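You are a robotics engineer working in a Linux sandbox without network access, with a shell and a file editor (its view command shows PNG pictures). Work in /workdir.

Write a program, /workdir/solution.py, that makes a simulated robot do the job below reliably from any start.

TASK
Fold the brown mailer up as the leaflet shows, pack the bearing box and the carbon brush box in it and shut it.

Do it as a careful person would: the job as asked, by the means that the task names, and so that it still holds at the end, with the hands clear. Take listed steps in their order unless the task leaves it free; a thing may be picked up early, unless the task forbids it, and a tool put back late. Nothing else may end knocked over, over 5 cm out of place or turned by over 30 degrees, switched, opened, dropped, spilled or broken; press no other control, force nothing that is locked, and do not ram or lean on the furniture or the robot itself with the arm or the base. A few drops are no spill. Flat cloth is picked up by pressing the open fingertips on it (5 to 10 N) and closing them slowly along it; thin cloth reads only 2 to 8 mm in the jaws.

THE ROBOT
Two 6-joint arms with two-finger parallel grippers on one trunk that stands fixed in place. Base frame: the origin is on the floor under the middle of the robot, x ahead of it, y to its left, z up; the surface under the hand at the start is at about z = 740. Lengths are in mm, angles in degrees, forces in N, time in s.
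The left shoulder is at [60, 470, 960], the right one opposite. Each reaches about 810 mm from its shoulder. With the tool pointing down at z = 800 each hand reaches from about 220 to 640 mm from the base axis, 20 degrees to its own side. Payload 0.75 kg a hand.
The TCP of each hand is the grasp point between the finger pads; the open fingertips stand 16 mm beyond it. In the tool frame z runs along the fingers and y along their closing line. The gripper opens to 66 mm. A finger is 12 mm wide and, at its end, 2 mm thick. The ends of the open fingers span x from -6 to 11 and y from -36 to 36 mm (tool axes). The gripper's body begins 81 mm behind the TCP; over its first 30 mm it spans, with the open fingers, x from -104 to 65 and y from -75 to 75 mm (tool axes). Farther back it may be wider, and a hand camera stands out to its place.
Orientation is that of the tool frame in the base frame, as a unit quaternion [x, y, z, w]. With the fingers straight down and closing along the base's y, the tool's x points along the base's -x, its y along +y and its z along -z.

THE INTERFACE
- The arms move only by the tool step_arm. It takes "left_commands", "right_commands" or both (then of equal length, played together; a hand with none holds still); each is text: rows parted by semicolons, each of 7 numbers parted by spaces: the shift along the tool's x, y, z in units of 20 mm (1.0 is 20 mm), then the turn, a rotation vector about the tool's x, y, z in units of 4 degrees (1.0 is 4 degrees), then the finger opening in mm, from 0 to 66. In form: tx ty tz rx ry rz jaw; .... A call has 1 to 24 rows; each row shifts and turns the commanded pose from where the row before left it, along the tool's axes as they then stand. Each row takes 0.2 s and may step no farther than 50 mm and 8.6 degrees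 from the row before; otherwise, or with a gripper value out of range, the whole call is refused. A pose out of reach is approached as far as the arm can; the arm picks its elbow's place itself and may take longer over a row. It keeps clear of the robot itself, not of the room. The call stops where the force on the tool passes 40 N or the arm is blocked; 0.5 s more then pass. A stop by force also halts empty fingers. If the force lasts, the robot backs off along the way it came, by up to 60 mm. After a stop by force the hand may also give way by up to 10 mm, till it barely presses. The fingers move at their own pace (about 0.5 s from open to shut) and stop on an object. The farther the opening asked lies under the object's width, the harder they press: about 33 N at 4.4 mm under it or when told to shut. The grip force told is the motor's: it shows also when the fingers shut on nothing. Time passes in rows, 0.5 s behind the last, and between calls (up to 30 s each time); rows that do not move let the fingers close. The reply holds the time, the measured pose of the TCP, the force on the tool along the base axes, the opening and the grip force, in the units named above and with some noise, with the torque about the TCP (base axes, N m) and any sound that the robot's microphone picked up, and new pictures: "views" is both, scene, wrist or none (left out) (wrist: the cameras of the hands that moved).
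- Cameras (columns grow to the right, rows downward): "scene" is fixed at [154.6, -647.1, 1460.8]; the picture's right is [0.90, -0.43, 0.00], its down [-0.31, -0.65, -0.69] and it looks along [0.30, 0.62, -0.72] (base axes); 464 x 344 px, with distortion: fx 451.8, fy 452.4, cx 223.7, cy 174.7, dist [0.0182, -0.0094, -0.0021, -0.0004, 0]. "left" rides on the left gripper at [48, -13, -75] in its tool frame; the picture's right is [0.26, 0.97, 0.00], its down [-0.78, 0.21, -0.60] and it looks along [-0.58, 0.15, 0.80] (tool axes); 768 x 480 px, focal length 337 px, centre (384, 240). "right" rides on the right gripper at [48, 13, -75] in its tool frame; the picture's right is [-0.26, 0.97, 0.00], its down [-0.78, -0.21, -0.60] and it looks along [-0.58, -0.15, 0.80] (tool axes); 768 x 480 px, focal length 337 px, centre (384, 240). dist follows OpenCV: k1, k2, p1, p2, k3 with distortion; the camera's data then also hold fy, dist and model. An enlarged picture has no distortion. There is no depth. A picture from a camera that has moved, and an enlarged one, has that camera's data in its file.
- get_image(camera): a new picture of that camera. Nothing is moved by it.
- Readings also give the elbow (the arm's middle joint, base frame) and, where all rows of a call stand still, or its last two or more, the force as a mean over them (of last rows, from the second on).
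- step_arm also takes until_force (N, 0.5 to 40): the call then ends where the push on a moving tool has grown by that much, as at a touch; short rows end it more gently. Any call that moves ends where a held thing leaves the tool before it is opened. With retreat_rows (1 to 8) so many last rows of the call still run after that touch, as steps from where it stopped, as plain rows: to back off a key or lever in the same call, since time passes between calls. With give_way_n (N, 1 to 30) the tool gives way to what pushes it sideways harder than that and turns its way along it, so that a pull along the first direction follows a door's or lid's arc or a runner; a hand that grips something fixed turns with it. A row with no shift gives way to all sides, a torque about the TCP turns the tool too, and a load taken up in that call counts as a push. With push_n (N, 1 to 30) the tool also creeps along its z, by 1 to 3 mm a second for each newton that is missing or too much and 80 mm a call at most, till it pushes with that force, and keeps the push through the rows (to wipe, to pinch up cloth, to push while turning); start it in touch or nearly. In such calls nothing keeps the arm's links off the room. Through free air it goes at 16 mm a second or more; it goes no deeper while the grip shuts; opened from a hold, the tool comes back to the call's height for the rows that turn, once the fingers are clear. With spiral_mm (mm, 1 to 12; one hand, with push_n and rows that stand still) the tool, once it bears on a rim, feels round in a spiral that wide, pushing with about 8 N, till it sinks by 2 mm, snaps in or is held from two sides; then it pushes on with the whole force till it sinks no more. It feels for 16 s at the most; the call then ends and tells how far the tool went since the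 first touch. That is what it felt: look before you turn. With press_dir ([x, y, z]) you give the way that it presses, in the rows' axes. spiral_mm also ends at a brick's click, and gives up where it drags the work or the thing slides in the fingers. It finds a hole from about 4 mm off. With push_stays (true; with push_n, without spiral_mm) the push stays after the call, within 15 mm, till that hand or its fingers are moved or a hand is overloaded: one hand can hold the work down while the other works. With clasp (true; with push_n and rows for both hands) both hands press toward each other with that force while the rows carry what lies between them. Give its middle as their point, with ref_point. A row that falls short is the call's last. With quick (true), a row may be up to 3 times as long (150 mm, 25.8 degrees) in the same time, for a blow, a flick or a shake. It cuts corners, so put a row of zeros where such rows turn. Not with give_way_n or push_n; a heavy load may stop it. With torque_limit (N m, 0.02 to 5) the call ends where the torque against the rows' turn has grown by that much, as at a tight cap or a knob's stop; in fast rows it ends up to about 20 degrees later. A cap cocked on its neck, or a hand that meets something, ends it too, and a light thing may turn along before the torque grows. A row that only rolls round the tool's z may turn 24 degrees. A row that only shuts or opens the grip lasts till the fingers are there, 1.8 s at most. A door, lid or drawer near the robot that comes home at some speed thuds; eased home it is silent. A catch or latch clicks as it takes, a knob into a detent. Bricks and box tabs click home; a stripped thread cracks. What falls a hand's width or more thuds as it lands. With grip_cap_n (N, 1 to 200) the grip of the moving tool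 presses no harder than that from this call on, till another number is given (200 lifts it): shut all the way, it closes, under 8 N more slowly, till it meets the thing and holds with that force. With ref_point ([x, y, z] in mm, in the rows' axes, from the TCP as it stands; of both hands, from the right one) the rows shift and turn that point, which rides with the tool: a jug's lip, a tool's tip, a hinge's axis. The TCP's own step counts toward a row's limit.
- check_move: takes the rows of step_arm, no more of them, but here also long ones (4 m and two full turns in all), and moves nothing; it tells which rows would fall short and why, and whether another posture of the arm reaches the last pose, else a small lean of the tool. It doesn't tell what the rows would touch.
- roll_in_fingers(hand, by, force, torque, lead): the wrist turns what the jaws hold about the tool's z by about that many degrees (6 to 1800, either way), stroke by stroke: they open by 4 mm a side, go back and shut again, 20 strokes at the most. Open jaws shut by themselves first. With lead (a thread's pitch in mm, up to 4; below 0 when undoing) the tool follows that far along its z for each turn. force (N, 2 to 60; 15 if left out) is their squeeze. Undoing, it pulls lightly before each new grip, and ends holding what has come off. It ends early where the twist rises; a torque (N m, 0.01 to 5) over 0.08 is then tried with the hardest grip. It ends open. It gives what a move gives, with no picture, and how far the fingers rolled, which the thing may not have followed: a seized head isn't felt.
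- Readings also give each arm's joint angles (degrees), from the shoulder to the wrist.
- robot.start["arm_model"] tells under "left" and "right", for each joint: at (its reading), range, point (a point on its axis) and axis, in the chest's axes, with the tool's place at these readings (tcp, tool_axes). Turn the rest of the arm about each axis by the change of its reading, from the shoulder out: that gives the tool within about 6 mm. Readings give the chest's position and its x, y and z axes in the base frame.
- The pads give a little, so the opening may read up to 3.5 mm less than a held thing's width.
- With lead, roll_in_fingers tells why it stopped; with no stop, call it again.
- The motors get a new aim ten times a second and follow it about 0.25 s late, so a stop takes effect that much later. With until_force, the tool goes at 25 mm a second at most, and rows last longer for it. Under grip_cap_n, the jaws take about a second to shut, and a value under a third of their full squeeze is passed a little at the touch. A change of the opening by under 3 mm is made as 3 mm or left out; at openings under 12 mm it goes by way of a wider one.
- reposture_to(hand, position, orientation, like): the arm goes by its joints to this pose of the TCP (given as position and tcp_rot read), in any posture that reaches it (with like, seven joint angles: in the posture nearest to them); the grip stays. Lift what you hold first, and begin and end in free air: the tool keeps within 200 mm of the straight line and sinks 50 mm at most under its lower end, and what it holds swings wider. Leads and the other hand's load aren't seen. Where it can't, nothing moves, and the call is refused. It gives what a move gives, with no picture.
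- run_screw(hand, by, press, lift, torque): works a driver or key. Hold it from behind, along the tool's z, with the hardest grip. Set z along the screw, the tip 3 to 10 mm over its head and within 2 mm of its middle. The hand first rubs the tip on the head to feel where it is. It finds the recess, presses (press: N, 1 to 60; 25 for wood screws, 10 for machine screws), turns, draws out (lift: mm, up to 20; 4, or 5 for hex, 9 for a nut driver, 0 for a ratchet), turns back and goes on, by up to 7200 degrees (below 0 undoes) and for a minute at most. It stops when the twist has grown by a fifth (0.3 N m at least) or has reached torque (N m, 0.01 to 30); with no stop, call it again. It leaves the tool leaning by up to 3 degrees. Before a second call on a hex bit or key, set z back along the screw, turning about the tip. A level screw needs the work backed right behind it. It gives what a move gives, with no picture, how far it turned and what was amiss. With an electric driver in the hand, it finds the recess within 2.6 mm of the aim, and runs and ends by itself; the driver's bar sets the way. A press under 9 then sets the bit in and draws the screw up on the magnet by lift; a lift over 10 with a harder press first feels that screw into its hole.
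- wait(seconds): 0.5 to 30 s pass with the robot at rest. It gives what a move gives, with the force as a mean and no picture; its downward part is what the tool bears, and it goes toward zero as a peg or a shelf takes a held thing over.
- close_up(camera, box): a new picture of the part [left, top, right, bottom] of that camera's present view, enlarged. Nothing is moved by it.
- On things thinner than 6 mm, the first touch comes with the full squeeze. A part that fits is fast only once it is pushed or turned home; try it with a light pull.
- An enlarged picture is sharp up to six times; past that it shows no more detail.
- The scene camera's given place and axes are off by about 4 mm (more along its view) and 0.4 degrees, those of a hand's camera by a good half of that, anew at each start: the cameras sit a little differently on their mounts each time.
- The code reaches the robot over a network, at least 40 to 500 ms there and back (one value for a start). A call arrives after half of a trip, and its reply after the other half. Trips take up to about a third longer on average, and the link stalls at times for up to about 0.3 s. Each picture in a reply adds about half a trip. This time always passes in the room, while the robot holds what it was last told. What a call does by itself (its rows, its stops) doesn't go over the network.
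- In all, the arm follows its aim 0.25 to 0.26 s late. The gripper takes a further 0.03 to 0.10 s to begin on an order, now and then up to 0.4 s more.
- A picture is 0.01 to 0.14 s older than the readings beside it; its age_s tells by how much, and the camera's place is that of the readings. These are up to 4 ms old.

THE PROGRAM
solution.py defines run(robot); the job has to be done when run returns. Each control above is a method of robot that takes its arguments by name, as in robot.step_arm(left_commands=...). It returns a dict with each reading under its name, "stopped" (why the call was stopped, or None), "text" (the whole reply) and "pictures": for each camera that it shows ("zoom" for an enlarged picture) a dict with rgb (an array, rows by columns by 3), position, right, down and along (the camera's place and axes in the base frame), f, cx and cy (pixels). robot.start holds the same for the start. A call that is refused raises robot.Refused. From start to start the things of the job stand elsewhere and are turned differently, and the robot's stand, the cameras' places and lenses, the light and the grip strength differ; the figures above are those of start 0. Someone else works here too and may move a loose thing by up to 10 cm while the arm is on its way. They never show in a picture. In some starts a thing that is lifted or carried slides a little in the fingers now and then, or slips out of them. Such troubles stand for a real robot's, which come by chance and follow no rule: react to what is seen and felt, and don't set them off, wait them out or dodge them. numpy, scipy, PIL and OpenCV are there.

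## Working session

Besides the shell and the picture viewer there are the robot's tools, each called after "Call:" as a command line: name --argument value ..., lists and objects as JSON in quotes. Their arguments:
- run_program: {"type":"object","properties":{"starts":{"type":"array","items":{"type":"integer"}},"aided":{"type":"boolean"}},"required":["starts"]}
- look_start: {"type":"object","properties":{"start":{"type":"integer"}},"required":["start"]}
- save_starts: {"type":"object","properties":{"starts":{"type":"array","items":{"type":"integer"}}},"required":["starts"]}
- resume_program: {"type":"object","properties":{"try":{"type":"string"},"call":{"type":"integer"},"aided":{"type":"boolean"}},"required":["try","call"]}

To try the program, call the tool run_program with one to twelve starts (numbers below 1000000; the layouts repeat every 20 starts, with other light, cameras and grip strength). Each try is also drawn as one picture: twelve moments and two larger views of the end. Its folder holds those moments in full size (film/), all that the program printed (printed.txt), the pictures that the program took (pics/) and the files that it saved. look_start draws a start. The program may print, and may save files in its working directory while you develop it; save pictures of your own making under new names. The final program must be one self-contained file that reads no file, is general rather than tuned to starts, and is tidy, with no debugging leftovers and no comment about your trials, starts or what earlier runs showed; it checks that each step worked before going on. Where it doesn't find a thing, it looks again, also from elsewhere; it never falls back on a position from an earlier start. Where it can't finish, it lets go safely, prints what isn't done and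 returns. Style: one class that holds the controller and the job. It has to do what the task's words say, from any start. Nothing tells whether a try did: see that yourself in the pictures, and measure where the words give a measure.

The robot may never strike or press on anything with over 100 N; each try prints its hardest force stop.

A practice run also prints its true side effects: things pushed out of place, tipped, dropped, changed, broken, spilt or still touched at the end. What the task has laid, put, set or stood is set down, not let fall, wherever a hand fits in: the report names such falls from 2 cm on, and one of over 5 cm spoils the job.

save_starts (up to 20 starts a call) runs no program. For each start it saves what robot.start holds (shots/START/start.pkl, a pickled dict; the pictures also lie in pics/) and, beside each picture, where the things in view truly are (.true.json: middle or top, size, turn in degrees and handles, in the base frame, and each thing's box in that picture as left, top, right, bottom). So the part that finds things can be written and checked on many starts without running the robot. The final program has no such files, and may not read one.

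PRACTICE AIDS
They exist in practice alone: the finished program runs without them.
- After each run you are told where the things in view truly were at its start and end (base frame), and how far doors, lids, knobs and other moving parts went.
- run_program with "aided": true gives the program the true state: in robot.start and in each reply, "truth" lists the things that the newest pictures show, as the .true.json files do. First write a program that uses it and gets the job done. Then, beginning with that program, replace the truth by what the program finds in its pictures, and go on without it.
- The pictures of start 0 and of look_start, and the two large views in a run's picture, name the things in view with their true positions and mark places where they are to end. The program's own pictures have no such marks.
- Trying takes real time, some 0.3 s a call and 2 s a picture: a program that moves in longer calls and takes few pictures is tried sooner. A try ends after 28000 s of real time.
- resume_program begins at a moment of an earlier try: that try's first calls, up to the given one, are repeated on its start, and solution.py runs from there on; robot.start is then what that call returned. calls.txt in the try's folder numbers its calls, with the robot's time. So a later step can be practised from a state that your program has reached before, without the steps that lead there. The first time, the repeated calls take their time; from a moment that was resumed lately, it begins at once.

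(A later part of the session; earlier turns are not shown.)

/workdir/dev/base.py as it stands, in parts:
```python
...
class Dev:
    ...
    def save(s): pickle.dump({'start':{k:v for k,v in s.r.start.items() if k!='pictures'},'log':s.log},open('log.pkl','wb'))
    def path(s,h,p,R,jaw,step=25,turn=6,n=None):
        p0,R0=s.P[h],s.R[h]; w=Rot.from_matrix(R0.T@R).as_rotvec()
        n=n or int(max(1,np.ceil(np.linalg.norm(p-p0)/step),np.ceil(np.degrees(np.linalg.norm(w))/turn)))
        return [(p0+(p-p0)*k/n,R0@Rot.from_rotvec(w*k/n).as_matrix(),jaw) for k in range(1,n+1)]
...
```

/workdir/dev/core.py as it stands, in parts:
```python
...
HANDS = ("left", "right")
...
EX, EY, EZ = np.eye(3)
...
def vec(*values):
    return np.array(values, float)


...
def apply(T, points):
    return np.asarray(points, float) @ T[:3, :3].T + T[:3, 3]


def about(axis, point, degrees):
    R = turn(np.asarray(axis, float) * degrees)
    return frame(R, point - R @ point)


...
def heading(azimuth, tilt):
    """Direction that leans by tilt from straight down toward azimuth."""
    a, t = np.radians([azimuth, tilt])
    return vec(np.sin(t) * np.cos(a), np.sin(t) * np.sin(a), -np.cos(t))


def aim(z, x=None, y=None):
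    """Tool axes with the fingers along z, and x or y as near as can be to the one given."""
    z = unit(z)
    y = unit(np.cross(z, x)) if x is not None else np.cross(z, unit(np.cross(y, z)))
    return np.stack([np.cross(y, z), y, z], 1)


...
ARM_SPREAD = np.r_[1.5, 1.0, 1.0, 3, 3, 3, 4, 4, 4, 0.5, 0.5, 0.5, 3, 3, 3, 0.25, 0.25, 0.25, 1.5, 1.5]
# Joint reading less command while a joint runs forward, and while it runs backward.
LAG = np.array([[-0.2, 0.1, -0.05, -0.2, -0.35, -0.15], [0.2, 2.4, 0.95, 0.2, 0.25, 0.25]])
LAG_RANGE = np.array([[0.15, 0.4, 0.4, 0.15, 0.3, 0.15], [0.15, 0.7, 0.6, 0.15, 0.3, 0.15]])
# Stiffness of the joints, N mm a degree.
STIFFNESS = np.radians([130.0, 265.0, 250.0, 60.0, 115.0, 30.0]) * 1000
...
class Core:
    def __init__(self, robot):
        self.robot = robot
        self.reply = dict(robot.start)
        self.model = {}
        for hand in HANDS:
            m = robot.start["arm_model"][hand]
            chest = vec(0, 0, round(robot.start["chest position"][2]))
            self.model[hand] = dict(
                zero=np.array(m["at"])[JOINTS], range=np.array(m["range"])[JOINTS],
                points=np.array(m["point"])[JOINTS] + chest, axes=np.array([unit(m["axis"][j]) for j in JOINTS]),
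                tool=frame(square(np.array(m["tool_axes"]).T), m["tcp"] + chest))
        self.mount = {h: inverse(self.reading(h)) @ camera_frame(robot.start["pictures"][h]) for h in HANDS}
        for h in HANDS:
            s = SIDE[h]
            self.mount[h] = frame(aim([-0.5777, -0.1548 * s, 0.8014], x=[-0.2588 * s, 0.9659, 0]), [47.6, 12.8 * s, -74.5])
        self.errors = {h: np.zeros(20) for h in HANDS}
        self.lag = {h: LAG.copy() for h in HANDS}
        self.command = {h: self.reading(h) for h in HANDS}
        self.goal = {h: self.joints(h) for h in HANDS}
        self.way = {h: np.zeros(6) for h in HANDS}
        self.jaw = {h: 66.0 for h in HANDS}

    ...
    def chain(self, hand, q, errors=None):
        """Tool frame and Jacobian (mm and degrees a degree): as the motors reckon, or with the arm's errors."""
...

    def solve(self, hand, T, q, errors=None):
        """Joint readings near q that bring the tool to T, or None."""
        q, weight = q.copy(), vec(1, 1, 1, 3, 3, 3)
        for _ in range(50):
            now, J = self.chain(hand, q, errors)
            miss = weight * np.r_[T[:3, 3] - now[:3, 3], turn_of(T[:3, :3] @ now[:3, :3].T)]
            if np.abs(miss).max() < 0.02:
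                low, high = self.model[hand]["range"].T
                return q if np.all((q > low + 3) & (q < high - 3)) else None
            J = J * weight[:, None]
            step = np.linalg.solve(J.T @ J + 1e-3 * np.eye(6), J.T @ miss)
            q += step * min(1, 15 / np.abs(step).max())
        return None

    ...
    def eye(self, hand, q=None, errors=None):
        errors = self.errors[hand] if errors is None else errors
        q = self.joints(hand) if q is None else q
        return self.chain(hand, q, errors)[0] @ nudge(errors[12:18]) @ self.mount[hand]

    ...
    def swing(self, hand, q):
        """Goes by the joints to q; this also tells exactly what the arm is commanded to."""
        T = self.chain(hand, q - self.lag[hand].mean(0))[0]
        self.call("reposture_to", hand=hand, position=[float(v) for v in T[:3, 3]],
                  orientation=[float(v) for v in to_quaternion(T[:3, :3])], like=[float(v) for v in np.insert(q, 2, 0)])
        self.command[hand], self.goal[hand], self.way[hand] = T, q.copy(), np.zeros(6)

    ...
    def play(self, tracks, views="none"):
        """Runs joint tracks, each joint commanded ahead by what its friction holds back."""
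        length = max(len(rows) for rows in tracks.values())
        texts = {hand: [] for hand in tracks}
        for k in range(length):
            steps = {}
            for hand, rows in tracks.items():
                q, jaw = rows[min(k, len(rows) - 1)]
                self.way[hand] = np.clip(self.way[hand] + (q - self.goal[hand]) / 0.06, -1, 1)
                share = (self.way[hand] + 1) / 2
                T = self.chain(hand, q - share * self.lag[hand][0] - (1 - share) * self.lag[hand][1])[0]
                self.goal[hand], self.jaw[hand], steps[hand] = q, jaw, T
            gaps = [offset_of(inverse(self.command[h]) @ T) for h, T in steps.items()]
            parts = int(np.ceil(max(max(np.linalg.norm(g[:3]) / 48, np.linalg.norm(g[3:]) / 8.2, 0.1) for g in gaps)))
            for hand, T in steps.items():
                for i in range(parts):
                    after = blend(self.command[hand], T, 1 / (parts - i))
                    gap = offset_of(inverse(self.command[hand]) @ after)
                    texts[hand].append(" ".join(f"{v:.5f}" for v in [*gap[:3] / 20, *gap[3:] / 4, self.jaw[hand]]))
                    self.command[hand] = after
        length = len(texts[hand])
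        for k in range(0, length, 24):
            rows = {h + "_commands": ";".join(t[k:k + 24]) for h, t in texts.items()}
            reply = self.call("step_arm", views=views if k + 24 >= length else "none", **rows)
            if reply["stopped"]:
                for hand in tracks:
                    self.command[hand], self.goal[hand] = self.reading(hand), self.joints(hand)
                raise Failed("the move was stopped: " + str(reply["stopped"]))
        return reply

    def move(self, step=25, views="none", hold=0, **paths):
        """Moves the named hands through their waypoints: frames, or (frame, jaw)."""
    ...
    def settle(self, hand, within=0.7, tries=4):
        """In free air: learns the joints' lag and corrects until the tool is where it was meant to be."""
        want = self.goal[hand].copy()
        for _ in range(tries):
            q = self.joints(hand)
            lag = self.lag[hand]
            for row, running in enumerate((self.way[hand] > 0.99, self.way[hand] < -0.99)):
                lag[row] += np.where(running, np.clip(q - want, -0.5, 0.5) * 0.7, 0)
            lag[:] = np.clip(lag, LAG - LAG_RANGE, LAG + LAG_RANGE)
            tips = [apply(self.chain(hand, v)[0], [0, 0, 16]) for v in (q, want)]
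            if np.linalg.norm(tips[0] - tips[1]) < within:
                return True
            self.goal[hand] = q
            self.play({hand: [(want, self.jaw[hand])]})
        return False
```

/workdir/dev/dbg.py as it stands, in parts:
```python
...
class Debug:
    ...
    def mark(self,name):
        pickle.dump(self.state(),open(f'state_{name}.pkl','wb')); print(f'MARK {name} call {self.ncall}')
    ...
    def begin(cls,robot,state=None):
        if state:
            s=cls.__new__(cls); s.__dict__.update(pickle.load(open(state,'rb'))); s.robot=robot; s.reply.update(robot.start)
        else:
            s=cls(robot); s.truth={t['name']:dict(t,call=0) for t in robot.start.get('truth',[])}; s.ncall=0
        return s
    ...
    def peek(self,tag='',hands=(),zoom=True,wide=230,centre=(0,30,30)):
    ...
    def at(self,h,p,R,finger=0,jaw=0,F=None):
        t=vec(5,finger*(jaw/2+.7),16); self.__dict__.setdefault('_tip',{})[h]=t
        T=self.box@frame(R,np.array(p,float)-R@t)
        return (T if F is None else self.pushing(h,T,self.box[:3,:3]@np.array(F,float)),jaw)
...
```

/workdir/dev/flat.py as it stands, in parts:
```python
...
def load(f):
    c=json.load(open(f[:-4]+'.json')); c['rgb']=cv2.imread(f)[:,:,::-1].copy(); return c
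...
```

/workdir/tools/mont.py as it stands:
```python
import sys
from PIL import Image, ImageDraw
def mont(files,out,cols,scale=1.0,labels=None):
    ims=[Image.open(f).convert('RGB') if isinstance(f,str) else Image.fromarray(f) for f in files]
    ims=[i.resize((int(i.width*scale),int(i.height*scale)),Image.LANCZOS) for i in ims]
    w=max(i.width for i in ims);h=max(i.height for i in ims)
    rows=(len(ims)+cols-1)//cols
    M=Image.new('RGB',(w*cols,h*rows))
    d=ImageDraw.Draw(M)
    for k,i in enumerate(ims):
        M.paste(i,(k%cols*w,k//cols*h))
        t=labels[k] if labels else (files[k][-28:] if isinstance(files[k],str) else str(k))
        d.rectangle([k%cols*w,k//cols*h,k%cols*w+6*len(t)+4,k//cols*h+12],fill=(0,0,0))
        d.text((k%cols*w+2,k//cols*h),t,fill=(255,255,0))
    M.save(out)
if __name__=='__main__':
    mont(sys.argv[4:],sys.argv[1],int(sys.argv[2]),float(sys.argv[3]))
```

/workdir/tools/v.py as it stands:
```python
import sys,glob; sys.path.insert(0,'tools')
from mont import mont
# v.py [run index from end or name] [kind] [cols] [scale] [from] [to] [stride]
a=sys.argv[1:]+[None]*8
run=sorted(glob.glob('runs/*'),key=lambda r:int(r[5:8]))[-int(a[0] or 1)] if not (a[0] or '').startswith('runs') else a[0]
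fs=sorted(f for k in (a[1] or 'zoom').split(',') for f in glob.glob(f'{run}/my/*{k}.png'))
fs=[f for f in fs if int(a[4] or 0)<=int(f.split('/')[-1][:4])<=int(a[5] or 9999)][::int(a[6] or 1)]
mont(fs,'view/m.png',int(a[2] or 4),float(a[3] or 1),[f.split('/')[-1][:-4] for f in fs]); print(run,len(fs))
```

Call:
run_program --starts '[17,15,3]' --aided true

```text
start 17: the program ran to its end; ended at 99 s after 47 calls; force stops 0; side effects: none; picture: runs/011_start17/film.png
truly, at the start (base frame, mm): brown mailer middle [345.0, 23.0, 741.0], turned -87.0 degrees; bearing box middle [443.0, 352.0, 749.0], turned 171.0 degrees; brown mailer inside top [349.0, 24.0, 743.0], turned -87.0 degrees; carbon brush box middle [431.0, -275.0, 748.0], turned 22.0 degrees; brown mailer right outer wall middle [352.0, -97.0, 741.0], turned to -0.0 degrees (shut 90.0, open 0.0); brown mailer right wall top middle [354.0, -128.0, 741.0], turned to 0.0 degrees (shut 90.0, open 0.0); brown mailer right inner wall middle [356.0, -159.0, 741.0], turned to 0.0 degrees (shut 90.0, open 0.0); brown mailer right front ear middle [269.0, -96.0, 741.0], turned to -0.0 degrees (shut 90.0, open 0.0); brown mailer right back ear middle [434.0, -86.0, 741.0], turned to 0.0 degrees (shut 90.0, open 0.0); brown mailer front wall middle [262.0, 19.0, 741.0], turned to 0.0 degrees (shut 90.0, open 0.0); brown mailer back wall middle [429.0, 28.0, 741.0], turned to -0.0 degrees (shut 90.0, open 0.0); brown mailer left inner wall middle [335.0, 205.0, 741.0], turned to 0.0 degrees (shut 90.0, open 0.0); brown mailer right lid wing middle [518.0, -69.0, 741.0], turned to 0.0 degrees (shut 90.0, open 0.0); brown mailer left wall top middle [337.0, 175.0, 741.0], turned to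 0.0 degrees (shut 90.0, open 0.0); brown mailer left back ear middle [421.0, 143.0, 741.0], turned to 0.0 degrees (shut 90.0, open 0.0); brown mailer left outer wall middle [338.0, 144.0, 741.0], turned to -0.0 degrees (shut 90.0, open 0.0)
truly, at the end (base frame, mm): brown mailer middle [345.0, 23.0, 741.0], turned -87.0 degrees; bearing box middle [443.0, 352.0, 749.0], turned 171.0 degrees; brown mailer inside top [349.0, 24.0, 743.0], turned -87.0 degrees; carbon brush box middle [431.0, -275.0, 748.0], turned 22.0 degrees; brown mailer left inner wall middle [335.0, 205.0, 741.0], turned to 0.0 degrees (shut 90.0, open 0.0); brown mailer left wall top middle [337.0, 175.0, 741.0], turned to 0.0 degrees (shut 90.0, open 0.0); blue plug middle [424.0, -368.0, 770.0], turned -90.0 degrees; brown mailer right inner wall middle [356.0, -159.0, 741.0], turned to 0.0 degrees (shut 90.0, open 0.0); brown mailer left outer wall middle [338.0, 144.0, 741.0], turned to -0.0 degrees (shut 90.0, open 0.0); brown plug middle [386.0, -368.0, 770.0], turned -90.0 degrees; brown mailer right back ear middle [434.0, -86.0, 741.0], turned to 0.0 degrees (shut 90.0, open 0.0); brown mailer right wall top middle [354.0, -128.0, 741.0], turned to 0.0 degrees (shut 90.0, open 0.0); green plug middle [348.0, -368.0, 770.0], turned -90.0 degrees; brown mailer right outer wall middle [352.0, -97.0, 741.0], turned to -0.0 degrees (shut 90.0, open 0.0); brown mailer right lid wing middle [518.0, -69.0, 741.0], turned to 0.0 degrees (shut 90.0, open 0.0); brown mailer front wall middle [262.0, 19.0, 741.0], turned to 0.0 degrees (shut 90.0, open 0.0)
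truly, parts that move: brown mailer right outer wall turns from 90 (shut) to 0 (open) degrees: -0 at the start, -0 to -0 on the way, -0 at the end; brown mailer right wall top turns from 90 (shut) to 0 (open) degrees: 0 at the start, 0 to 0 on the way, 0 at the end; brown mailer right inner wall turns from 90 (shut) to 0 (open) degrees: 0 at the start, 0 to 0 on the way, 0 at the end; brown mailer right front ear turns from 90 (shut) to 0 (open) degrees: -0 at the start, -0 to -0 on the way, -0 at the end; brown mailer right back ear turns from 90 (shut) to 0 (open) degrees: 0 at the start, 0 to 0 on the way, 0 at the end; brown mailer front wall turns from 90 (shut) to 0 (open) degrees: 0 at the start, 0 to 0 on the way, 0 at the end; brown mailer back wall turns from 90 (shut) to 0 (open) degrees: -0 at the start, -0 to -0 on the way, -0 at the end; brown mailer left inner wall turns from 90 (shut) to 0 (open) degrees: 0 at the start, 0 to 0 on the way, 0 at the end

start 15: the program ran to its end; ended at 94 s after 47 calls; force stops 0; side effects: none; picture: runs/011_start15/film.png
truly, at the start (base frame, mm): brown mailer middle [341.0, -11.0, 741.0], turned -90.0 degrees; bearing box middle [386.0, 259.0, 749.0], turned -69.0 degrees; brown mailer inside top [345.0, -11.0, 743.0], turned -90.0 degrees; carbon brush box middle [439.0, -284.0, 748.0], turned 115.0 degrees; brown mailer right outer wall middle [341.0, -132.0, 741.0], turned to -0.0 degrees (shut 90.0, open 0.0); brown mailer left outer wall middle [341.0, 110.0, 741.0], turned to -0.0 degrees (shut 90.0, open 0.0); brown mailer left wall top middle [341.0, 141.0, 741.0], turned to 0.0 degrees (shut 90.0, open 0.0); brown mailer right wall top middle [341.0, -163.0, 741.0],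 turned to 0.0 degrees (shut 90.0, open 0.0); brown mailer left inner wall middle [341.0, 171.0, 741.0], turned to 0.0 degrees (shut 90.0, open 0.0); brown mailer right inner wall middle [341.0, -193.0, 741.0], turned to 0.0 degrees (shut 90.0, open 0.0); brown mailer right front ear middle [258.0, -126.0, 741.0], turned to -0.0 degrees (shut 90.0, open 0.0); brown mailer left front ear middle [258.0, 104.0, 741.0], turned to -0.0 degrees (shut 90.0, open 0.0); brown mailer right back ear middle [424.0, -126.0, 741.0], turned to 0.0 degrees (shut 90.0, open 0.0); brown mailer left back ear middle [424.0, 104.0, 741.0], turned to 0.0 degrees (shut 90.0, open 0.0); brown mailer front wall middle [257.0, -11.0, 741.0], turned to 0.0 degrees (shut 90.0, open 0.0); brown mailer back wall middle [425.0, -11.0, 741.0], turned to -0.0 degrees (shut 90.0, open 0.0)
truly, at the end (base frame, mm): brown mailer middle [341.0, -11.0, 741.0], turned -90.0 degrees; bearing box middle [386.0, 259.0, 749.0], turned -69.0 degrees; brown mailer inside top [345.0, -11.0, 743.0], turned -90.0 degrees; carbon brush box middle [439.0, -284.0, 748.0], turned 115.0 degrees; brown mailer right back ear middle [424.0, -126.0, 741.0], turned to 0.0 degrees (shut 90.0, open 0.0); brown mailer right inner wall middle [341.0, -193.0, 741.0], turned to 0.0 degrees (shut 90.0, open 0.0); brown mailer right wall top middle [341.0, -163.0, 741.0], turned to 0.0 degrees (shut 90.0, open 0.0); brown mailer left front ear middle [258.0, 104.0, 741.0], turned to -0.0 degrees (shut 90.0, open 0.0); brown mailer right lid wing middle [508.0, -113.0, 741.0], turned to 0.0 degrees (shut 90.0, open 0.0); brown mailer left inner wall middle [341.0, 171.0, 741.0], turned to 0.0 degrees (shut 90.0, open 0.0); brown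 mailer left wall top middle [341.0, 141.0, 741.0], turned to 0.0 degrees (shut 90.0, open 0.0); brown mailer right outer wall middle [341.0, -132.0, 741.0], turned to -0.0 degrees (shut 90.0, open 0.0); brown mailer left outer wall middle [341.0, 110.0, 741.0], turned to -0.0 degrees (shut 90.0, open 0.0); brown mailer left back ear middle [424.0, 104.0, 741.0], turned to 0.0 degrees (shut 90.0, open 0.0); brown mailer back wall middle [425.0, -11.0, 741.0], turned to -0.0 degrees (shut 90.0, open 0.0); brown mailer front wall middle [257.0, -11.0, 741.0], turned to 0.0 degrees (shut 90.0, open 0.0)
truly, parts that move: brown mailer right outer wall turns from 90 (shut) to 0 (open) degrees: -0 at the start, -0 to -0 on the way, -0 at the end; brown mailer left outer wall turns from 90 (shut) to 0 (open) degrees: -0 at the start, -0 to -0 on the way, -0 at the end; brown mailer left wall top turns from 90 (shut) to 0 (open) degrees: 0 at the start, 0 to 0 on the way, 0 at the end; brown mailer right wall top turns from 90 (shut) to 0 (open) degrees: 0 at the start, 0 to 0 on the way, 0 at the end; brown mailer left inner wall turns from 90 (shut) to 0 (open) degrees: 0 at the start, 0 to 0 on the way, 0 at the end; brown mailer right inner wall turns from 90 (shut) to 0 (open) degrees: 0 at the start, 0 to 0 on the way, 0 at the end; brown mailer right front ear turns from 90 (shut) to 0 (open) degrees: -0 at the start, -0 to -0 on the way, -0 at the end; brown mailer left front ear turns from 90 (shut) to 0 (open) degrees: -0 at the start, -0 to -0 on the way, -0 at the end

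start 3: the program ran to its end; ended at 90 s after 47 calls; force stops 0; side effects: none; picture: runs/011_start3/film.png
truly, at the start (base frame, mm): brown mailer middle [400.0, -139.0, 741.0], turned -92.0 degrees; bearing box middle [515.0, 159.0, 749.0], turned -105.0 degrees; brown mailer inside top [404.0, -139.0, 743.0], turned -92.0 degrees; carbon brush box middle [510.0, -423.0, 748.0], turned -62.0 degrees; brown mailer right inner wall middle [393.0, -321.0, 741.0], turned to 0.0 degrees (shut 90.0, open 0.0); brown mailer right wall top middle [394.0, -291.0, 741.0], turned to 0.0 degrees (shut 90.0, open 0.0); brown mailer right outer wall middle [395.0, -260.0, 741.0], turned to -0.0 degrees (shut 90.0, open 0.0); brown mailer right back ear middle [478.0, -257.0, 741.0], turned to 0.0 degrees (shut 90.0, open 0.0); brown mailer right front ear middle [313.0, -250.0, 741.0], turned to -0.0 degrees (shut 90.0, open 0.0); brown mailer left inner wall middle [407.0, 43.0, 741.0], turned to 0.0 degrees (shut 90.0, open 0.0); brown mailer left wall top middle [405.0, 13.0, 741.0], turned to 0.0 degrees (shut 90.0, open 0.0); brown mailer left front ear middle [321.0, -21.0, 741.0], turned to -0.0 degrees (shut 90.0, open 0.0); brown mailer left outer wall middle [404.0, -18.0, 741.0], turned to -0.0 degrees (shut 90.0, open 0.0); brown mailer right lid wing middle [563.0, -247.0, 741.0], turned to 0.0 degrees (shut 90.0, open 0.0); green plug middle [398.0, -568.0, 770.0], turned -90.0 degrees; brown plug middle [436.0, -568.0, 770.0], turned -90.0 degrees
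truly, at the end (base frame, mm): brown mailer middle [400.0, -139.0, 741.0], turned -92.0 degrees; bearing box middle [515.0, 159.0, 749.0], turned -105.0 degrees; brown mailer inside top [404.0, -139.0, 743.0], turned -92.0 degrees; carbon brush box middle [510.0, -423.0, 748.0], turned -62.0 degrees; brown mailer right back ear middle [478.0, -257.0, 741.0], turned to 0.0 degrees (shut 90.0, open 0.0); brown mailer right outer wall middle [395.0, -260.0, 741.0], turned to -0.0 degrees (shut 90.0, open 0.0); brown mailer back wall middle [484.0, -142.0, 741.0], turned to -0.0 degrees (shut 90.0, open 0.0); brown mailer right wall top middle [394.0, -291.0, 741.0], turned to 0.0 degrees (shut 90.0, open 0.0); brown mailer right lid wing middle [563.0, -247.0, 741.0], turned to 0.0 degrees (shut 90.0, open 0.0); brown mailer right inner wall middle [393.0, -321.0, 741.0], turned to 0.0 degrees (shut 90.0, open 0.0); brown mailer lid middle [566.0, -145.0, 741.0], turned to -0.0 degrees (shut 90.0, open 0.0); brown mailer right front ear middle [313.0, -250.0, 741.0], turned to -0.0 degrees (shut 90.0, open 0.0); brown mailer front wall middle [316.0, -136.0, 741.0], turned to 0.0 degrees (shut 90.0, open 0.0); brown mailer left back ear middle [487.0, -27.0, 741.0], turned to 0.0 degrees (shut 90.0, open 0.0); brown mailer left outer wall middle [404.0, -18.0, 741.0], turned to -0.0 degrees (shut 90.0, open 0.0); brown mailer tuck flap middle [645.0, -148.0, 741.0], turned to -0.0 degrees (shut 90.0, open 0.0)
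truly, parts that move: brown mailer right inner wall turns from 90 (shut) to 0 (open) degrees: 0 at the start, 0 to 0 on the way, 0 at the end; brown mailer right wall top turns from 90 (shut) to 0 (open) degrees: 0 at the start, 0 to 0 on the way, 0 at the end; brown mailer right outer wall turns from 90 (shut) to 0 (open) degrees: -0 at the start, -0 to -0 on the way, -0 at the end; brown mailer right back ear turns from 90 (shut) to 0 (open) degrees: 0 at the start, 0 to 0 on the way, 0 at the end; brown mailer right front ear turns from 90 (shut) to 0 (open) degrees: -0 at the start, -0 to -0 on the way, -0 at the end; brown mailer left inner wall turns from 90 (shut) to 0 (open) degrees: 0 at the start, 0 to 0 on the way, 0 at the end; brown mailer left wall top turns from 90 (shut) to 0 (open) degrees: 0 at the start, 0 to 0 on the way, 0 at the end; brown mailer left front ear turns from 90 (shut) to 0 (open) degrees: -0 at the start, -0 to -0 on the way, -0 at the end
```

```bash
cd /workdir && cat > tools/lag.py <<'E'
import sys,pickle; sys.path.insert(0,'dev')
from dbg import *; from calib import *
class D(Debug,Calib): pass
d=D.__new__(D); d.__dict__.update(pickle.load(open('runs/006_start15/state_cal.pkl','rb')))
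import PIL.Image as I, PIL.ImageDraw as Dr
im=I.new('RGB',(1350,700),'white'); dr=Dr.Draw(im)
def levers(h,q):
    m=d.model[h]; T=np.eye(4); ax=[];pt=[]
    for j in range(6):
        ax.append(T[:3,:3]@m['axes'][j]); pt.append(apply(T,m['points'][j])); T=T@about(m['axes'][j],m['points'][j],q[j]-m['zero'][j])
    T=T@m['tool']; cs=[(pt[1]+pt[2])/2,(pt[2]+pt[4])/2,apply(T,[-10,0,-110])]; ms=[.8,.75,.9]; first=[1,2,5]
    return np.array([sum(ax[j]@np.cross(c-pt[j],[0,0,-9.81*w]) for c,w,f in zip(cs,ms,first) if j<=f)/1000 for j in range(6)])
cols=['red','orange','green','lime','blue','cyan']
rg=[(-1,1),(0,8),(0,5),(-1,1),(-1,1),(-.3,.3)]; yr=[(-.6,.6),(-1,3.5),(-1,2),(-1,1),(-1,1),(-1,1)]
data=[]
for k,s in enumerate((17,15,3)):
    for h,q,qc,way,goal,F,M in pickle.load(open(f'runs/011_start{s}/lag.pkl','rb')):
        g=levers(h,q); c=cols[2*k+(h=='right')]; data.append((2*k+(h=='right'),g,q-qc,way,q-goal))
        for j in range(6):
            ox,oy=j%3*450,j//3*350; u=ox+20+410*(g[j]-rg[j][0])/np.ptp(rg[j]); v=oy+330-310*(q[j]-qc[j]-yr[j][0])/np.ptp(yr[j])
            if way[j]>.99: dr.ellipse([u-2,v-2,u+2,v+2],fill=c)
            elif way[j]<-.99: dr.line([u-3,v,u+3,v],fill=c); dr.line([u,v-3,u,v+3],fill=c)
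for j in range(6): dr.text((j%3*450+5,j//3*350+2),f'j{j} x{rg[j]} y{yr[j]}',fill='black'); dr.rectangle([j%3*450+20,j//3*350+20,j%3*450+430,j//3*350+330],outline='gray')
im.save('view/m.png'); pickle.dump(data,open('view/lag.pkl','wb'))
E
python3 tools/lag.py
```

```text
(no output)
```

View /workdir/view/m.png

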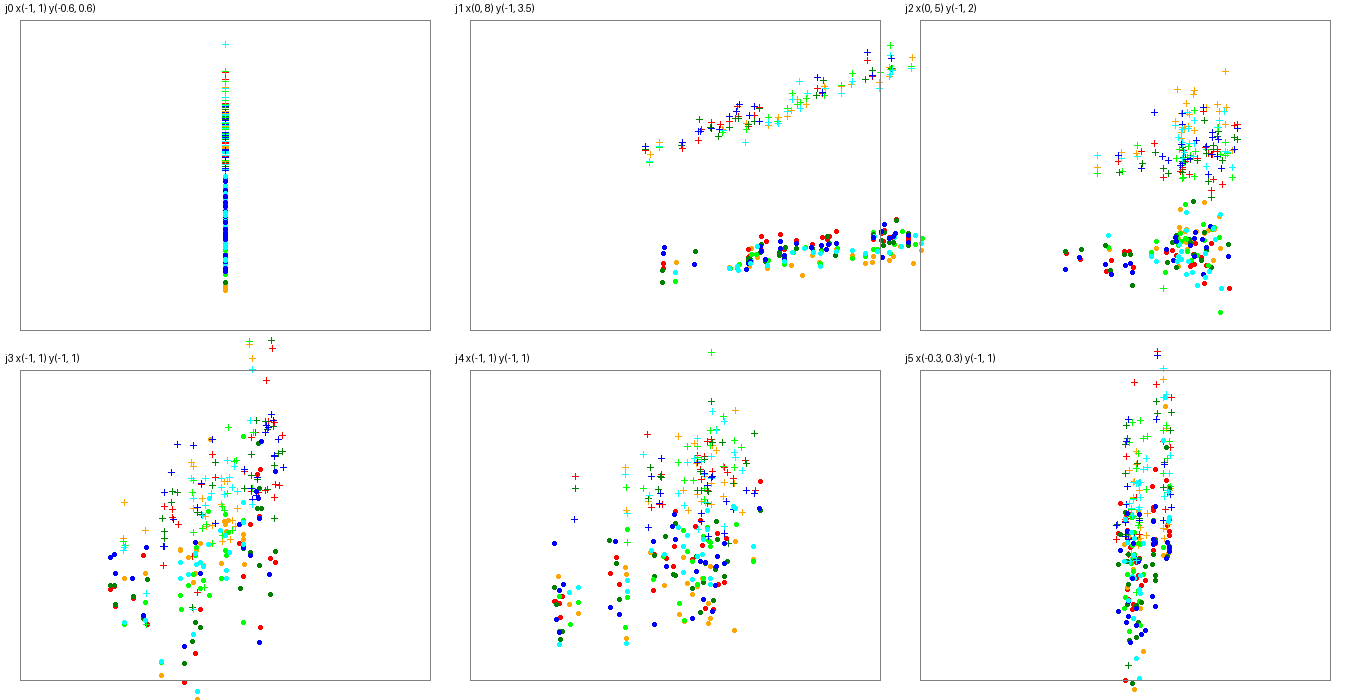

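```bash
cd /workdir && cat > tools/lag2.py <<'E'
exec(open('tools/lag.py').read().split("cols=")[0])
np.set_printoptions(precision=3)
S=[]
for k,s in enumerate((17,15,3)):
    prev={}
    for i,(h,q,qc,way,goal,F,M) in enumerate(pickle.load(open(f'runs/011_start{s}/lag.pkl','rb'))):
        S.append(dict(arm=2*k+(h=='right'),h=h,q=q,qc=qc,way=way,goal=goal,g=levers(h,q),J=d.chain(h,q)[1],big=i//2%3==0,dq=goal-prev.get(h,goal))); prev[h]=goal
def design(s):
    w,g=s['way'],s['g']; return np.hstack([np.eye(6),np.diag(g),np.diag(-w),np.diag(-w*abs(g))])
def fit(S,extra=None):
    A=[];b=[]
    for s in S:
        X=design(s); W=np.vstack([s['J'][:3]/.7,np.eye(6)/.25]); A.append(W@X); b.append(W@(s['q']-s['qc']))
    A=np.vstack(A+[np.eye(24)*1]); b=np.concatenate(b+[np.zeros(24)]); w=np.ones(len(b))
    for _ in range(5): x=np.linalg.lstsq(A*w[:,None],b*w,rcond=None)[0]; w=1/np.sqrt(1+((A@x-b)/2)**2)
    return x
x=fit(S); print(x.reshape(4,6))
R=np.array([s['J'][:3]@(s['q']-s['qc']-design(s)@x) for s in S]); Rj=np.array([s['q']-s['qc']-design(s)@x for s in S]); arm=np.array([s['arm'] for s in S]); big=np.array([s['big'] for s in S])
print('old',np.array([s['J'][:3]@(s['q']-s['goal']) for s in S]).std(0))
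print('new',R.std(0),'big',R[big].std(0),'small',R[~big].std(0),Rj.std(0))
for a in range(6): print(a,R[arm==a].mean(0),R[arm==a].std(0),Rj[arm==a].mean(0))
dq=np.array([s['dq'] for s in S]); way=np.array([s['way'] for s in S])
for j in range(6):
    print(j,[ (round(float((Rj[m,j]*way[m,j]).mean()),2),round(float(Rj[m,j].std()),2),int(m.sum())) for lo,hi in((0,.3),(.3,1),(1,3),(3,10),(10,200)) for m in [(abs(dq[:,j])>=lo)&(abs(dq[:,j])<hi)] if m.sum()])
E
python3 tools/lag2.py
```

```text
[[-0.012  0.135 -0.011  0.025  0.011 -0.125]
 [ 0.     0.17   0.093  0.67   0.33   4.631]
 [ 0.188  0.546  0.464  0.217  0.228  0.234]
 [ 0.     0.083 -0.004 -0.147  0.098 -0.035]]
old [0.918 0.778 2.147]
new [0.611 0.579 0.605] big [0.654 0.63  0.625] small [0.587 0.55  0.591] [0.094 0.132 0.203 0.327 0.198 0.336]
0 [ 0.23  -0.296 -0.201] [0.587 0.466 0.516] [ 0.004  0.082 -0.107 -0.027  0.02   0.083]
1 [-0.36  -0.471 -0.039] [0.539 0.411 0.48 ] [-0.042 -0.104  0.187  0.028 -0.09  -0.097]
2 [0.304 0.035 0.002] [0.479 0.581 0.452] [-0.04   0.024 -0.057 -0.006 -0.015  0.001]
3 [-0.167 -0.025  0.235] [0.557 0.555 0.756] [ 0.01  -0.041 -0.023 -0.091  0.047  0.079]
4 [ 0.15  -0.243 -0.33 ] [0.508 0.568 0.588] [-0.007  0.062 -0.019  0.064 -0.075 -0.045]
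5 [-0.156  0.042  0.318] [0.674 0.663 0.518] [ 0.008 -0.054 -0.006 -0.04   0.029  0.031]
0 [(-0.02, 0.07, 21), (0.04, 0.09, 24), (-0.0, 0.09, 120), (-0.02, 0.09, 63), (-0.04, 0.1, 42)]
1 [(-0.0, 0.11, 19), (-0.0, 0.14, 29), (0.02, 0.11, 84), (-0.06, 0.14, 87), (-0.06, 0.15, 51)]
2 [(0.13, 0.13, 15), (0.07, 0.17, 24), (0.04, 0.17, 63), (-0.06, 0.19, 93), (-0.13, 0.25, 75)]
3 [(-0.18, 0.47, 15), (0.1, 0.16, 21), (0.03, 0.23, 57), (-0.09, 0.35, 87), (-0.13, 0.33, 90)]
4 [(-0.01, 0.11, 18), (0.04, 0.2, 18), (-0.02, 0.18, 48), (-0.04, 0.2, 117), (-0.09, 0.21, 69)]
5 [(-0.27, 0.4, 9), (0.28, 0.45, 24), (0.03, 0.21, 42), (-0.02, 0.29, 99), (-0.08, 0.36, 96)]
```

```bash
cd /workdir && python3 - <<'E'
s=open('dev/core.py').read()
a=s.index('# Joint reading less command'); b=s.index('# Stiffness of')
s=s[:a]+'''# How far each joint sags (degrees) and how far its friction holds it back: unloaded, and for each N m of weight.
SAG = np.array([[0, 0.135, 0, 0, 0, -0.1], [0, 0.17, 0.093, 0.67, 0.33, 4.6]])
FRICTION = np.array([[0.19, 0.546, 0.46, 0.2, 0.23, 0.23], [0, 0.083, 0, 0, 0.1, 0]])
'''+s[b:]
s=s.replace("self.lag = {h: LAG.copy() for h in HANDS}","self.bias = {h: np.zeros(6) for h in HANDS}")
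s=s.replace('''    def solve(self''','''    def lag(self, hand, q, way):
        """Joint readings less commands at q, for joints that last ran forward (1) or backward (-1)."""
        m = self.model[hand]
        T, axes, points = np.eye(4), np.zeros((6, 3)), np.zeros((6, 3))
        for j in range(6):
            axes[j], points[j] = T[:3, :3] @ m["axes"][j], apply(T, m["points"][j])
            T = T @ about(m["axes"][j], m["points"][j], q[j] - m["zero"][j])
        masses = (0.8, 1, points[1:3].mean(0)), (0.75, 2, points[2:5:2].mean(0)), (0.9, 5, apply(T @ m["tool"], [-10, 0, -110]))
        load = sum((np.arange(6) <= last) * (axes * np.cross(at - points, -0.00981 * kg * EZ)).sum(1) for kg, last, at in masses)
        return self.bias[hand] + SAG[0] + SAG[1] * load - way * (FRICTION[0] + FRICTION[1] * np.abs(load))

    def solve(self''')
s=s.replace("T = self.chain(hand, q - self.lag[hand].mean(0))[0]","way = np.clip(q - self.goal[hand], -1, 1)\n        T = self.chain(hand, q - self.lag(hand, q, way))[0]")
s=s.replace("T, q.copy(), np.zeros(6)","T, q.copy(), way")
s=s.replace('''                share = (self.way[hand] + 1) / 2
                T = self.chain(hand, q - share * self.lag[hand][0] - (1 - share) * self.lag[hand][1])[0]''','''                T = self.chain(hand, q - self.lag(hand, q, self.way[hand]))[0]''')
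a=s.index('            lag = self.lag[hand]'); b=s.index('            tips = [')
s=s[:a]+"            self.bias[hand] = np.clip(self.bias[hand] + 0.5 * np.clip(q - want, -0.3, 0.3), -0.4, 0.4)\n"+s[b:]
open('dev/core.py','w').write(s)
s=open('dev/dbg.py').read()
s=s.replace("s.reply.update(robot.start)","s.reply.update(robot.start); s.__dict__.pop('lag',0); s.__dict__.setdefault('bias',{h:np.zeros(6) for h in HANDS})")
open('dev/dbg.py','w').write(s)
E
cat > solution.py <<'E'
import sys; sys.path.insert(0,'/workdir/dev')
from dbg import *; from calib import *
class D(Debug,Calib): pass
def run(robot):
    d=D.begin(robot,'/workdir/runs/010_start17/state_cal.pkl')
    L,R='left','right'
    Rl=aim(heading(0,35),x=-EY)
    d.move(left=[d.at(L,(-30,180,100),Rl),d.at(L,(-30,180,10),Rl)]); d.settle(L); d.move(left=[d.at(L,(-30,180,3),Rl),d.at(L,(-30,180,3),Rl,F=(0,0,-10))],step=5); d.peek('press',[L])
    Rr=aim(heading(180,55),x=-EY); a=lambda *p,F=None:d.at(R,p,Rr,-1,66,F)
    d.move(right=[a(133,180,80),a(133,180,8)]); d.settle(R); d.move(right=[a(132,180,1.5)],step=4); d.peek('down',[R])
    c=lambda an:np.array([np.cos(np.radians(an)),0,np.sin(np.radians(an))])
    arc=lambda an,r,F:a(*(vec(82,180,1.5)+r*c(an)),F=-F*c(an))
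    d.move(right=[arc(0,45.3,0),arc(0,45.3,6)],step=3); d.peek('pre',[R,L])
    for an in(15,30,45,60):
        d.move(right=[arc(x,45.3,6) for x in (an-10,an-5,an)],step=4); d.peek(f'a{an}',[R])
    d.move(right=[arc(60,45.3,0),arc(45,60,0),a(150,180,30)],step=6); d.peek('off',[R])
    d.move(left=[d.at(L,(-30,180,3),Rl),d.at(L,(-30,180,40),Rl),d.at(L,(-40,10,40),Rl),d.at(L,(-40,10,10),Rl)],step=15); d.settle(L); d.move(left=[d.at(L,(-40,10,3),Rl),d.at(L,(-40,10,3),Rl,F=(0,0,-10))],step=5); d.peek('press',[L])
    d.mark('wing')
E
```

```text
(no output)
```

Call:
resume_program --try "runs/010_start17" --call 42 --aided true

```text
start 17: the program ran to its end; ended at 106 s after 31 calls; force stops 0; side effects: mailer is still touched; picture: runs/012_start17/film.png
truly, at the start (base frame, mm): brown mailer middle [345.0, 23.0, 741.0], turned -87.0 degrees; bearing box middle [443.0, 352.0, 749.0], turned 171.0 degrees; brown mailer inside top [349.0, 24.0, 743.0], turned -87.0 degrees; carbon brush box middle [431.0, -275.0, 748.0], turned 22.0 degrees; brown mailer right outer wall middle [352.0, -97.0, 741.0], turned to -0.0 degrees (shut 90.0, open 0.0); brown mailer right wall top middle [354.0, -128.0, 741.0], turned to 0.0 degrees (shut 90.0, open 0.0); brown mailer right inner wall middle [356.0, -159.0, 741.0], turned to 0.0 degrees (shut 90.0, open 0.0); brown mailer right front ear middle [269.0, -96.0, 741.0], turned to -0.0 degrees (shut 90.0, open 0.0); brown mailer right back ear middle [434.0, -86.0, 741.0], turned to 0.0 degrees (shut 90.0, open 0.0); brown mailer front wall middle [262.0, 19.0, 741.0], turned to 0.0 degrees (shut 90.0, open 0.0); brown mailer back wall middle [429.0, 28.0, 741.0], turned to -0.0 degrees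 (shut 90.0, open 0.0); brown mailer left inner wall middle [335.0, 205.0, 741.0], turned to 0.0 degrees (shut 90.0, open 0.0); brown mailer right lid wing middle [518.0, -69.0, 741.0], turned to 0.0 degrees (shut 90.0, open 0.0); brown mailer left wall top middle [337.0, 175.0, 741.0], turned to 0.0 degrees (shut 90.0, open 0.0); brown mailer left back ear middle [421.0, 143.0, 741.0], turned to 0.0 degrees (shut 90.0, open 0.0); brown mailer left outer wall middle [338.0, 144.0, 741.0], turned to -0.0 degrees (shut 90.0, open 0.0)
truly, at the end (base frame, mm): brown mailer middle [345.0, 24.0, 741.0], turned -87.0 degrees; bearing box middle [443.0, 352.0, 749.0], turned 171.0 degrees; carbon brush box middle [431.0, -275.0, 748.0], turned 22.0 degrees; brown mailer left outer wall middle [339.0, 145.0, 742.0], turned to 0.1 degrees (shut 90.0, open 0.0); brown mailer right lid wing middle [518.0, -68.0, 742.0], turned to 1.0 degrees (shut 90.0, open 0.0); brown mailer back wall middle [429.0, 29.0, 742.0], turned to 0.0 degrees (shut 90.0, open 0.0); brown mailer left back ear middle [421.0, 143.0, 742.0], turned to 0.1 degrees (shut 90.0, open 0.0); brown mailer left wall top middle [337.0, 176.0, 742.0], turned to -0.0 degrees (shut 90.0, open 0.0); brown mailer front wall middle [262.0, 20.0, 742.0], turned to 0.0 degrees (shut 90.0, open 0.0); brown mailer left front ear middle [256.0, 134.0, 742.0], turned to 0.0 degrees (shut 90.0, open 0.0); brown mailer right back ear middle [434.0, -86.0, 742.0], turned to 0.0 degrees (shut 90.0, open 0.0); brown mailer left inner wall middle [335.0, 206.0, 742.0], turned to -0.0 degrees (shut 90.0, open 0.0); brown mailer lid middle [511.0, 33.0, 742.0], turned to 0.0 degrees (shut 90.0, open 0.0); brown mailer left lid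 wing middle [507.0, 135.0, 742.0], turned to 0.1 degrees (shut 90.0, open 0.0); brown mailer tuck flap middle [590.0, 38.0, 742.0], turned to 0.1 degrees (shut 90.0, open 0.0); brown mailer right outer wall middle [352.0, -97.0, 741.0], turned to 0.0 degrees (shut 90.0, open 0.0)
truly, parts that move: brown mailer right outer wall turns from 90 (shut) to 0 (open) degrees: -0 at the start, -0 to -0 on the way, 0 at the end; brown mailer right wall top turns from 90 (shut) to 0 (open) degrees: 0 at the start, 0 to 0 on the way, -0 at the end; brown mailer right inner wall turns from 90 (shut) to 0 (open) degrees: 0 at the start, 0 to 0 on the way, -0 at the end; brown mailer right front ear turns from 90 (shut) to 0 (open) degrees: -0 at the start, -0 to -0 on the way, -0 at the end; brown mailer right back ear turns from 90 (shut) to 0 (open) degrees: 0 at the start, 0 to 0 on the way, 0 at the end; brown mailer front wall turns from 90 (shut) to 0 (open) degrees: 0 at the start, 0 to 0 on the way, 0 at the end; brown mailer back wall turns from 90 (shut) to 0 (open) degrees: -0 at the start, -0 to -0 on the way, 0 at the end; brown mailer left inner wall turns from 90 (shut) to 0 (open) degrees: 0 at the start, 0 to 0 on the way, -0 at the end
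49 press  box[345, 23, 742]-87  l:(-31.8,181.2,3.5) F(3,4,15)
54 down  box[345, 23, 742]-87  r:(132.1,180.6,2.6) F(4,-5,3)
56 pre  box[345, 23, 742]-87  r:(126.6,181.1,2.8) F(8,-1,-1) l:(-32.1,181.2,3.4) F(1,2,15)
58 a15 rw1 box[345, 24, 742]-87  r:(114.3,169.3,11.0) F(-2,2,-3)
60 a30 rw1 box[345, 24, 742]-87  r:(112.3,170.9,21.3) F(-1,2,-3)
62 a45 rw1 box[345, 24, 742]-87  r:(108.4,170.2,26.7) F(0,-0,-2)
64 a60 rw1 box[345, 24, 742]-87  r:(102.4,172.2,31.3) F(1,-3,0)
66 off rw1 box[345, 24, 742]-87  r:(149.8,180.2,30.5) F(-1,3,-0)
73 press rw1 box[345, 24, 741]-87  l:(-41.6,11.0,3.8) F(4,2,14)
MARK wing call 73
```

```bash
cd /workdir && cat > solution.py <<'E'
import sys; sys.path.insert(0,'/workdir/dev')
from dbg import *; from calib import *
class D(Debug,Calib): pass
def run(robot):
    d=D.begin(robot,'/workdir/runs/010_start17/state_cal.pkl')
    L,R='left','right'
    Rl=aim(heading(0,35),x=-EY)
    d.move(left=[d.at(L,(-30,180,100),Rl),d.at(L,(-30,180,10),Rl)]); d.settle(L); d.move(left=[d.at(L,(-30,180,3),Rl),d.at(L,(-30,180,3),Rl,F=(0,0,-10))],step=5); d.peek('press',[L])
    Rr=aim(heading(180,55),x=-EY); a=lambda *p,F=None:d.at(R,p,Rr,-1,66,F)
    z=dict(wide=70,centre=(120,180,10))
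    d.move(right=[a(133,180,80),a(133,180,8)]); d.settle(R); d.move(right=[a(131,180,1),a(131,180,1,F=(0,0,-3))],step=4); d.peek('down',[R],**z)
    c=lambda an:np.array([np.cos(np.radians(an)),0,np.sin(np.radians(an))])
    arc=lambda an,r,F:a(*(vec(82,180,1.)+r*c(an)),F=-F*c(an))
    d.move(right=[a(127.3,180,1,F=(-6,0,-2))],step=3); d.peek('pre',[R],**z)
    for an in(3,8,15,30,45,60):
        d.move(right=[arc(x,45.3,6) for x in ((an-10,an-5,an) if an>15 else (an,))],step=4); d.peek(f'a{an}',[R],**z)
    d.move(right=[arc(60,45.3,0),arc(45,60,0),a(150,180,30)],step=6); d.peek('off',[R])
    d.move(left=[d.at(L,(-30,180,3),Rl),d.at(L,(-30,180,40),Rl),d.at(L,(-40,10,40),Rl),d.at(L,(-40,10,10),Rl)],step=15); d.settle(L); d.move(left=[d.at(L,(-40,10,3),Rl),d.at(L,(-40,10,3),Rl,F=(0,0,-10))],step=5); d.peek('press',[L])
    d.mark('wing')
E
```

```text
(no output)
```

Call:
resume_program --try "runs/010_start17" --call 42 --aided true

```text
start 17: the program ran to its end; ended at 105 s after 31 calls; force stops 0; side effects: mailer is still touched; picture: runs/013_start17/film.png
truly, at the start (base frame, mm): brown mailer middle [345.0, 23.0, 741.0], turned -87.0 degrees; bearing box middle [443.0, 352.0, 749.0], turned 171.0 degrees; brown mailer inside top [349.0, 24.0, 743.0], turned -87.0 degrees; carbon brush box middle [431.0, -275.0, 748.0], turned 22.0 degrees; brown mailer right outer wall middle [352.0, -97.0, 741.0], turned to -0.0 degrees (shut 90.0, open 0.0); brown mailer right wall top middle [354.0, -128.0, 741.0], turned to 0.0 degrees (shut 90.0, open 0.0); brown mailer right inner wall middle [356.0, -159.0, 741.0], turned to 0.0 degrees (shut 90.0, open 0.0); brown mailer right front ear middle [269.0, -96.0, 741.0], turned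 to -0.0 degrees (shut 90.0, open 0.0); brown mailer right back ear middle [434.0, -86.0, 741.0], turned to 0.0 degrees (shut 90.0, open 0.0); brown mailer front wall middle [262.0, 19.0, 741.0], turned to 0.0 degrees (shut 90.0, open 0.0); brown mailer back wall middle [429.0, 28.0, 741.0], turned to -0.0 degrees (shut 90.0, open 0.0); brown mailer left inner wall middle [335.0, 205.0, 741.0], turned to 0.0 degrees (shut 90.0, open 0.0); brown mailer right lid wing middle [518.0, -69.0, 741.0], turned to 0.0 degrees (shut 90.0, open 0.0); brown mailer left wall top middle [337.0, 175.0, 741.0], turned to 0.0 degrees (shut 90.0, open 0.0); brown mailer left back ear middle [421.0, 143.0, 741.0], turned to 0.0 degrees (shut 90.0, open 0.0); brown mailer left outer wall middle [338.0, 144.0, 741.0], turned to -0.0 degrees (shut 90.0, open 0.0)
truly, at the end (base frame, mm): brown mailer middle [345.0, 24.0, 741.0], turned -87.0 degrees; bearing box middle [443.0, 352.0, 749.0], turned 171.0 degrees; carbon brush box middle [431.0, -275.0, 748.0], turned 22.0 degrees; brown mailer left outer wall middle [339.0, 145.0, 741.0], turned to 0.0 degrees (shut 90.0, open 0.0); brown mailer right lid wing middle [519.0, -69.0, 742.0], turned to 0.9 degrees (shut 90.0, open 0.0); brown mailer back wall middle [429.0, 29.0, 741.0], turned to 0.0 degrees (shut 90.0, open 0.0); brown mailer left back ear middle [421.0, 143.0, 742.0], turned to 0.1 degrees (shut 90.0, open 0.0); brown mailer left wall top middle [337.0, 175.0, 741.0], turned to -0.0 degrees (shut 90.0, open 0.0); brown mailer front wall middle [262.0, 19.0, 742.0], turned to 0.0 degrees (shut 90.0, open 0.0); brown mailer left front ear middle [256.0, 134.0, 742.0], turned to 0.0 degrees (shut 90.0, open 0.0); brown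 mailer right back ear middle [434.0, -86.0, 742.0], turned to 0.0 degrees (shut 90.0, open 0.0); brown mailer left inner wall middle [335.0, 206.0, 742.0], turned to -0.0 degrees (shut 90.0, open 0.0); brown mailer lid middle [512.0, 33.0, 742.0], turned to 0.0 degrees (shut 90.0, open 0.0); brown mailer left lid wing middle [507.0, 135.0, 742.0], turned to 0.1 degrees (shut 90.0, open 0.0); brown mailer tuck flap middle [590.0, 38.0, 742.0], turned to 0.1 degrees (shut 90.0, open 0.0); brown mailer right outer wall middle [352.0, -97.0, 742.0], turned to 0.0 degrees (shut 90.0, open 0.0)
truly, parts that move: brown mailer right outer wall turns from 90 (shut) to 0 (open) degrees: -0 at the start, -0 to -0 on the way, 0 at the end; brown mailer right wall top turns from 90 (shut) to 0 (open) degrees: 0 at the start, 0 to 0 on the way, -0 at the end; brown mailer right inner wall turns from 90 (shut) to 0 (open) degrees: 0 at the start, 0 to 0 on the way, -0 at the end; brown mailer right front ear turns from 90 (shut) to 0 (open) degrees: -0 at the start, -0 to -0 on the way, -0 at the end; brown mailer right back ear turns from 90 (shut) to 0 (open) degrees: 0 at the start, 0 to 0 on the way, 0 at the end; brown mailer front wall turns from 90 (shut) to 0 (open) degrees: 0 at the start, 0 to 0 on the way, 0 at the end; brown mailer back wall turns from 90 (shut) to 0 (open) degrees: -0 at the start, -0 to -0 on the way, 0 at the end; brown mailer left inner wall turns from 90 (shut) to 0 (open) degrees: 0 at the start, 0 to 0 on the way, -0 at the end
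49 press  box[345, 23, 742]-87  l:(-31.9,181.0,3.5) F(3,5,15)
54 down  box[345, 23, 742]-87  r:(131.8,180.1,1.1) F(-0,-1,6)
56 pre  box[345, 23, 742]-87  r:(126.7,179.8,1.8) F(10,-5,5)
58 a3  box[345, 23, 742]-87  r:(126.4,179.0,2.2) F(7,1,-3)
60 a8 rw1 box[345, 24, 742]-87  r:(121.8,175.9,7.5) F(-2,6,-2)
62 a15 rw1 box[345, 24, 742]-87  r:(115.2,169.2,9.5) F(-1,2,-3)
64 a30 rw1 box[345, 24, 742]-87  r:(112.5,170.5,19.2) F(1,-0,-4)
66 a45 rw1 box[345, 24, 742]-87  r:(108.8,171.5,25.6) F(1,-1,-2)
68 a60 rw1 box[345, 24, 742]-87  r:(102.2,173.2,31.4) F(2,-4,1)
70 off rw1 box[345, 24, 742]-87  r:(149.4,180.0,30.7) F(-1,4,-2)
73 press rw1 box[345, 24, 741]-87  l:(-40.5,9.6,3.8) F(2,2,12)
MARK wing call 73
```

```bash
cd /workdir && python3 tools/v.py 1 zoom 4 0.8 50 75
```

```text
runs/013_start17 10
```

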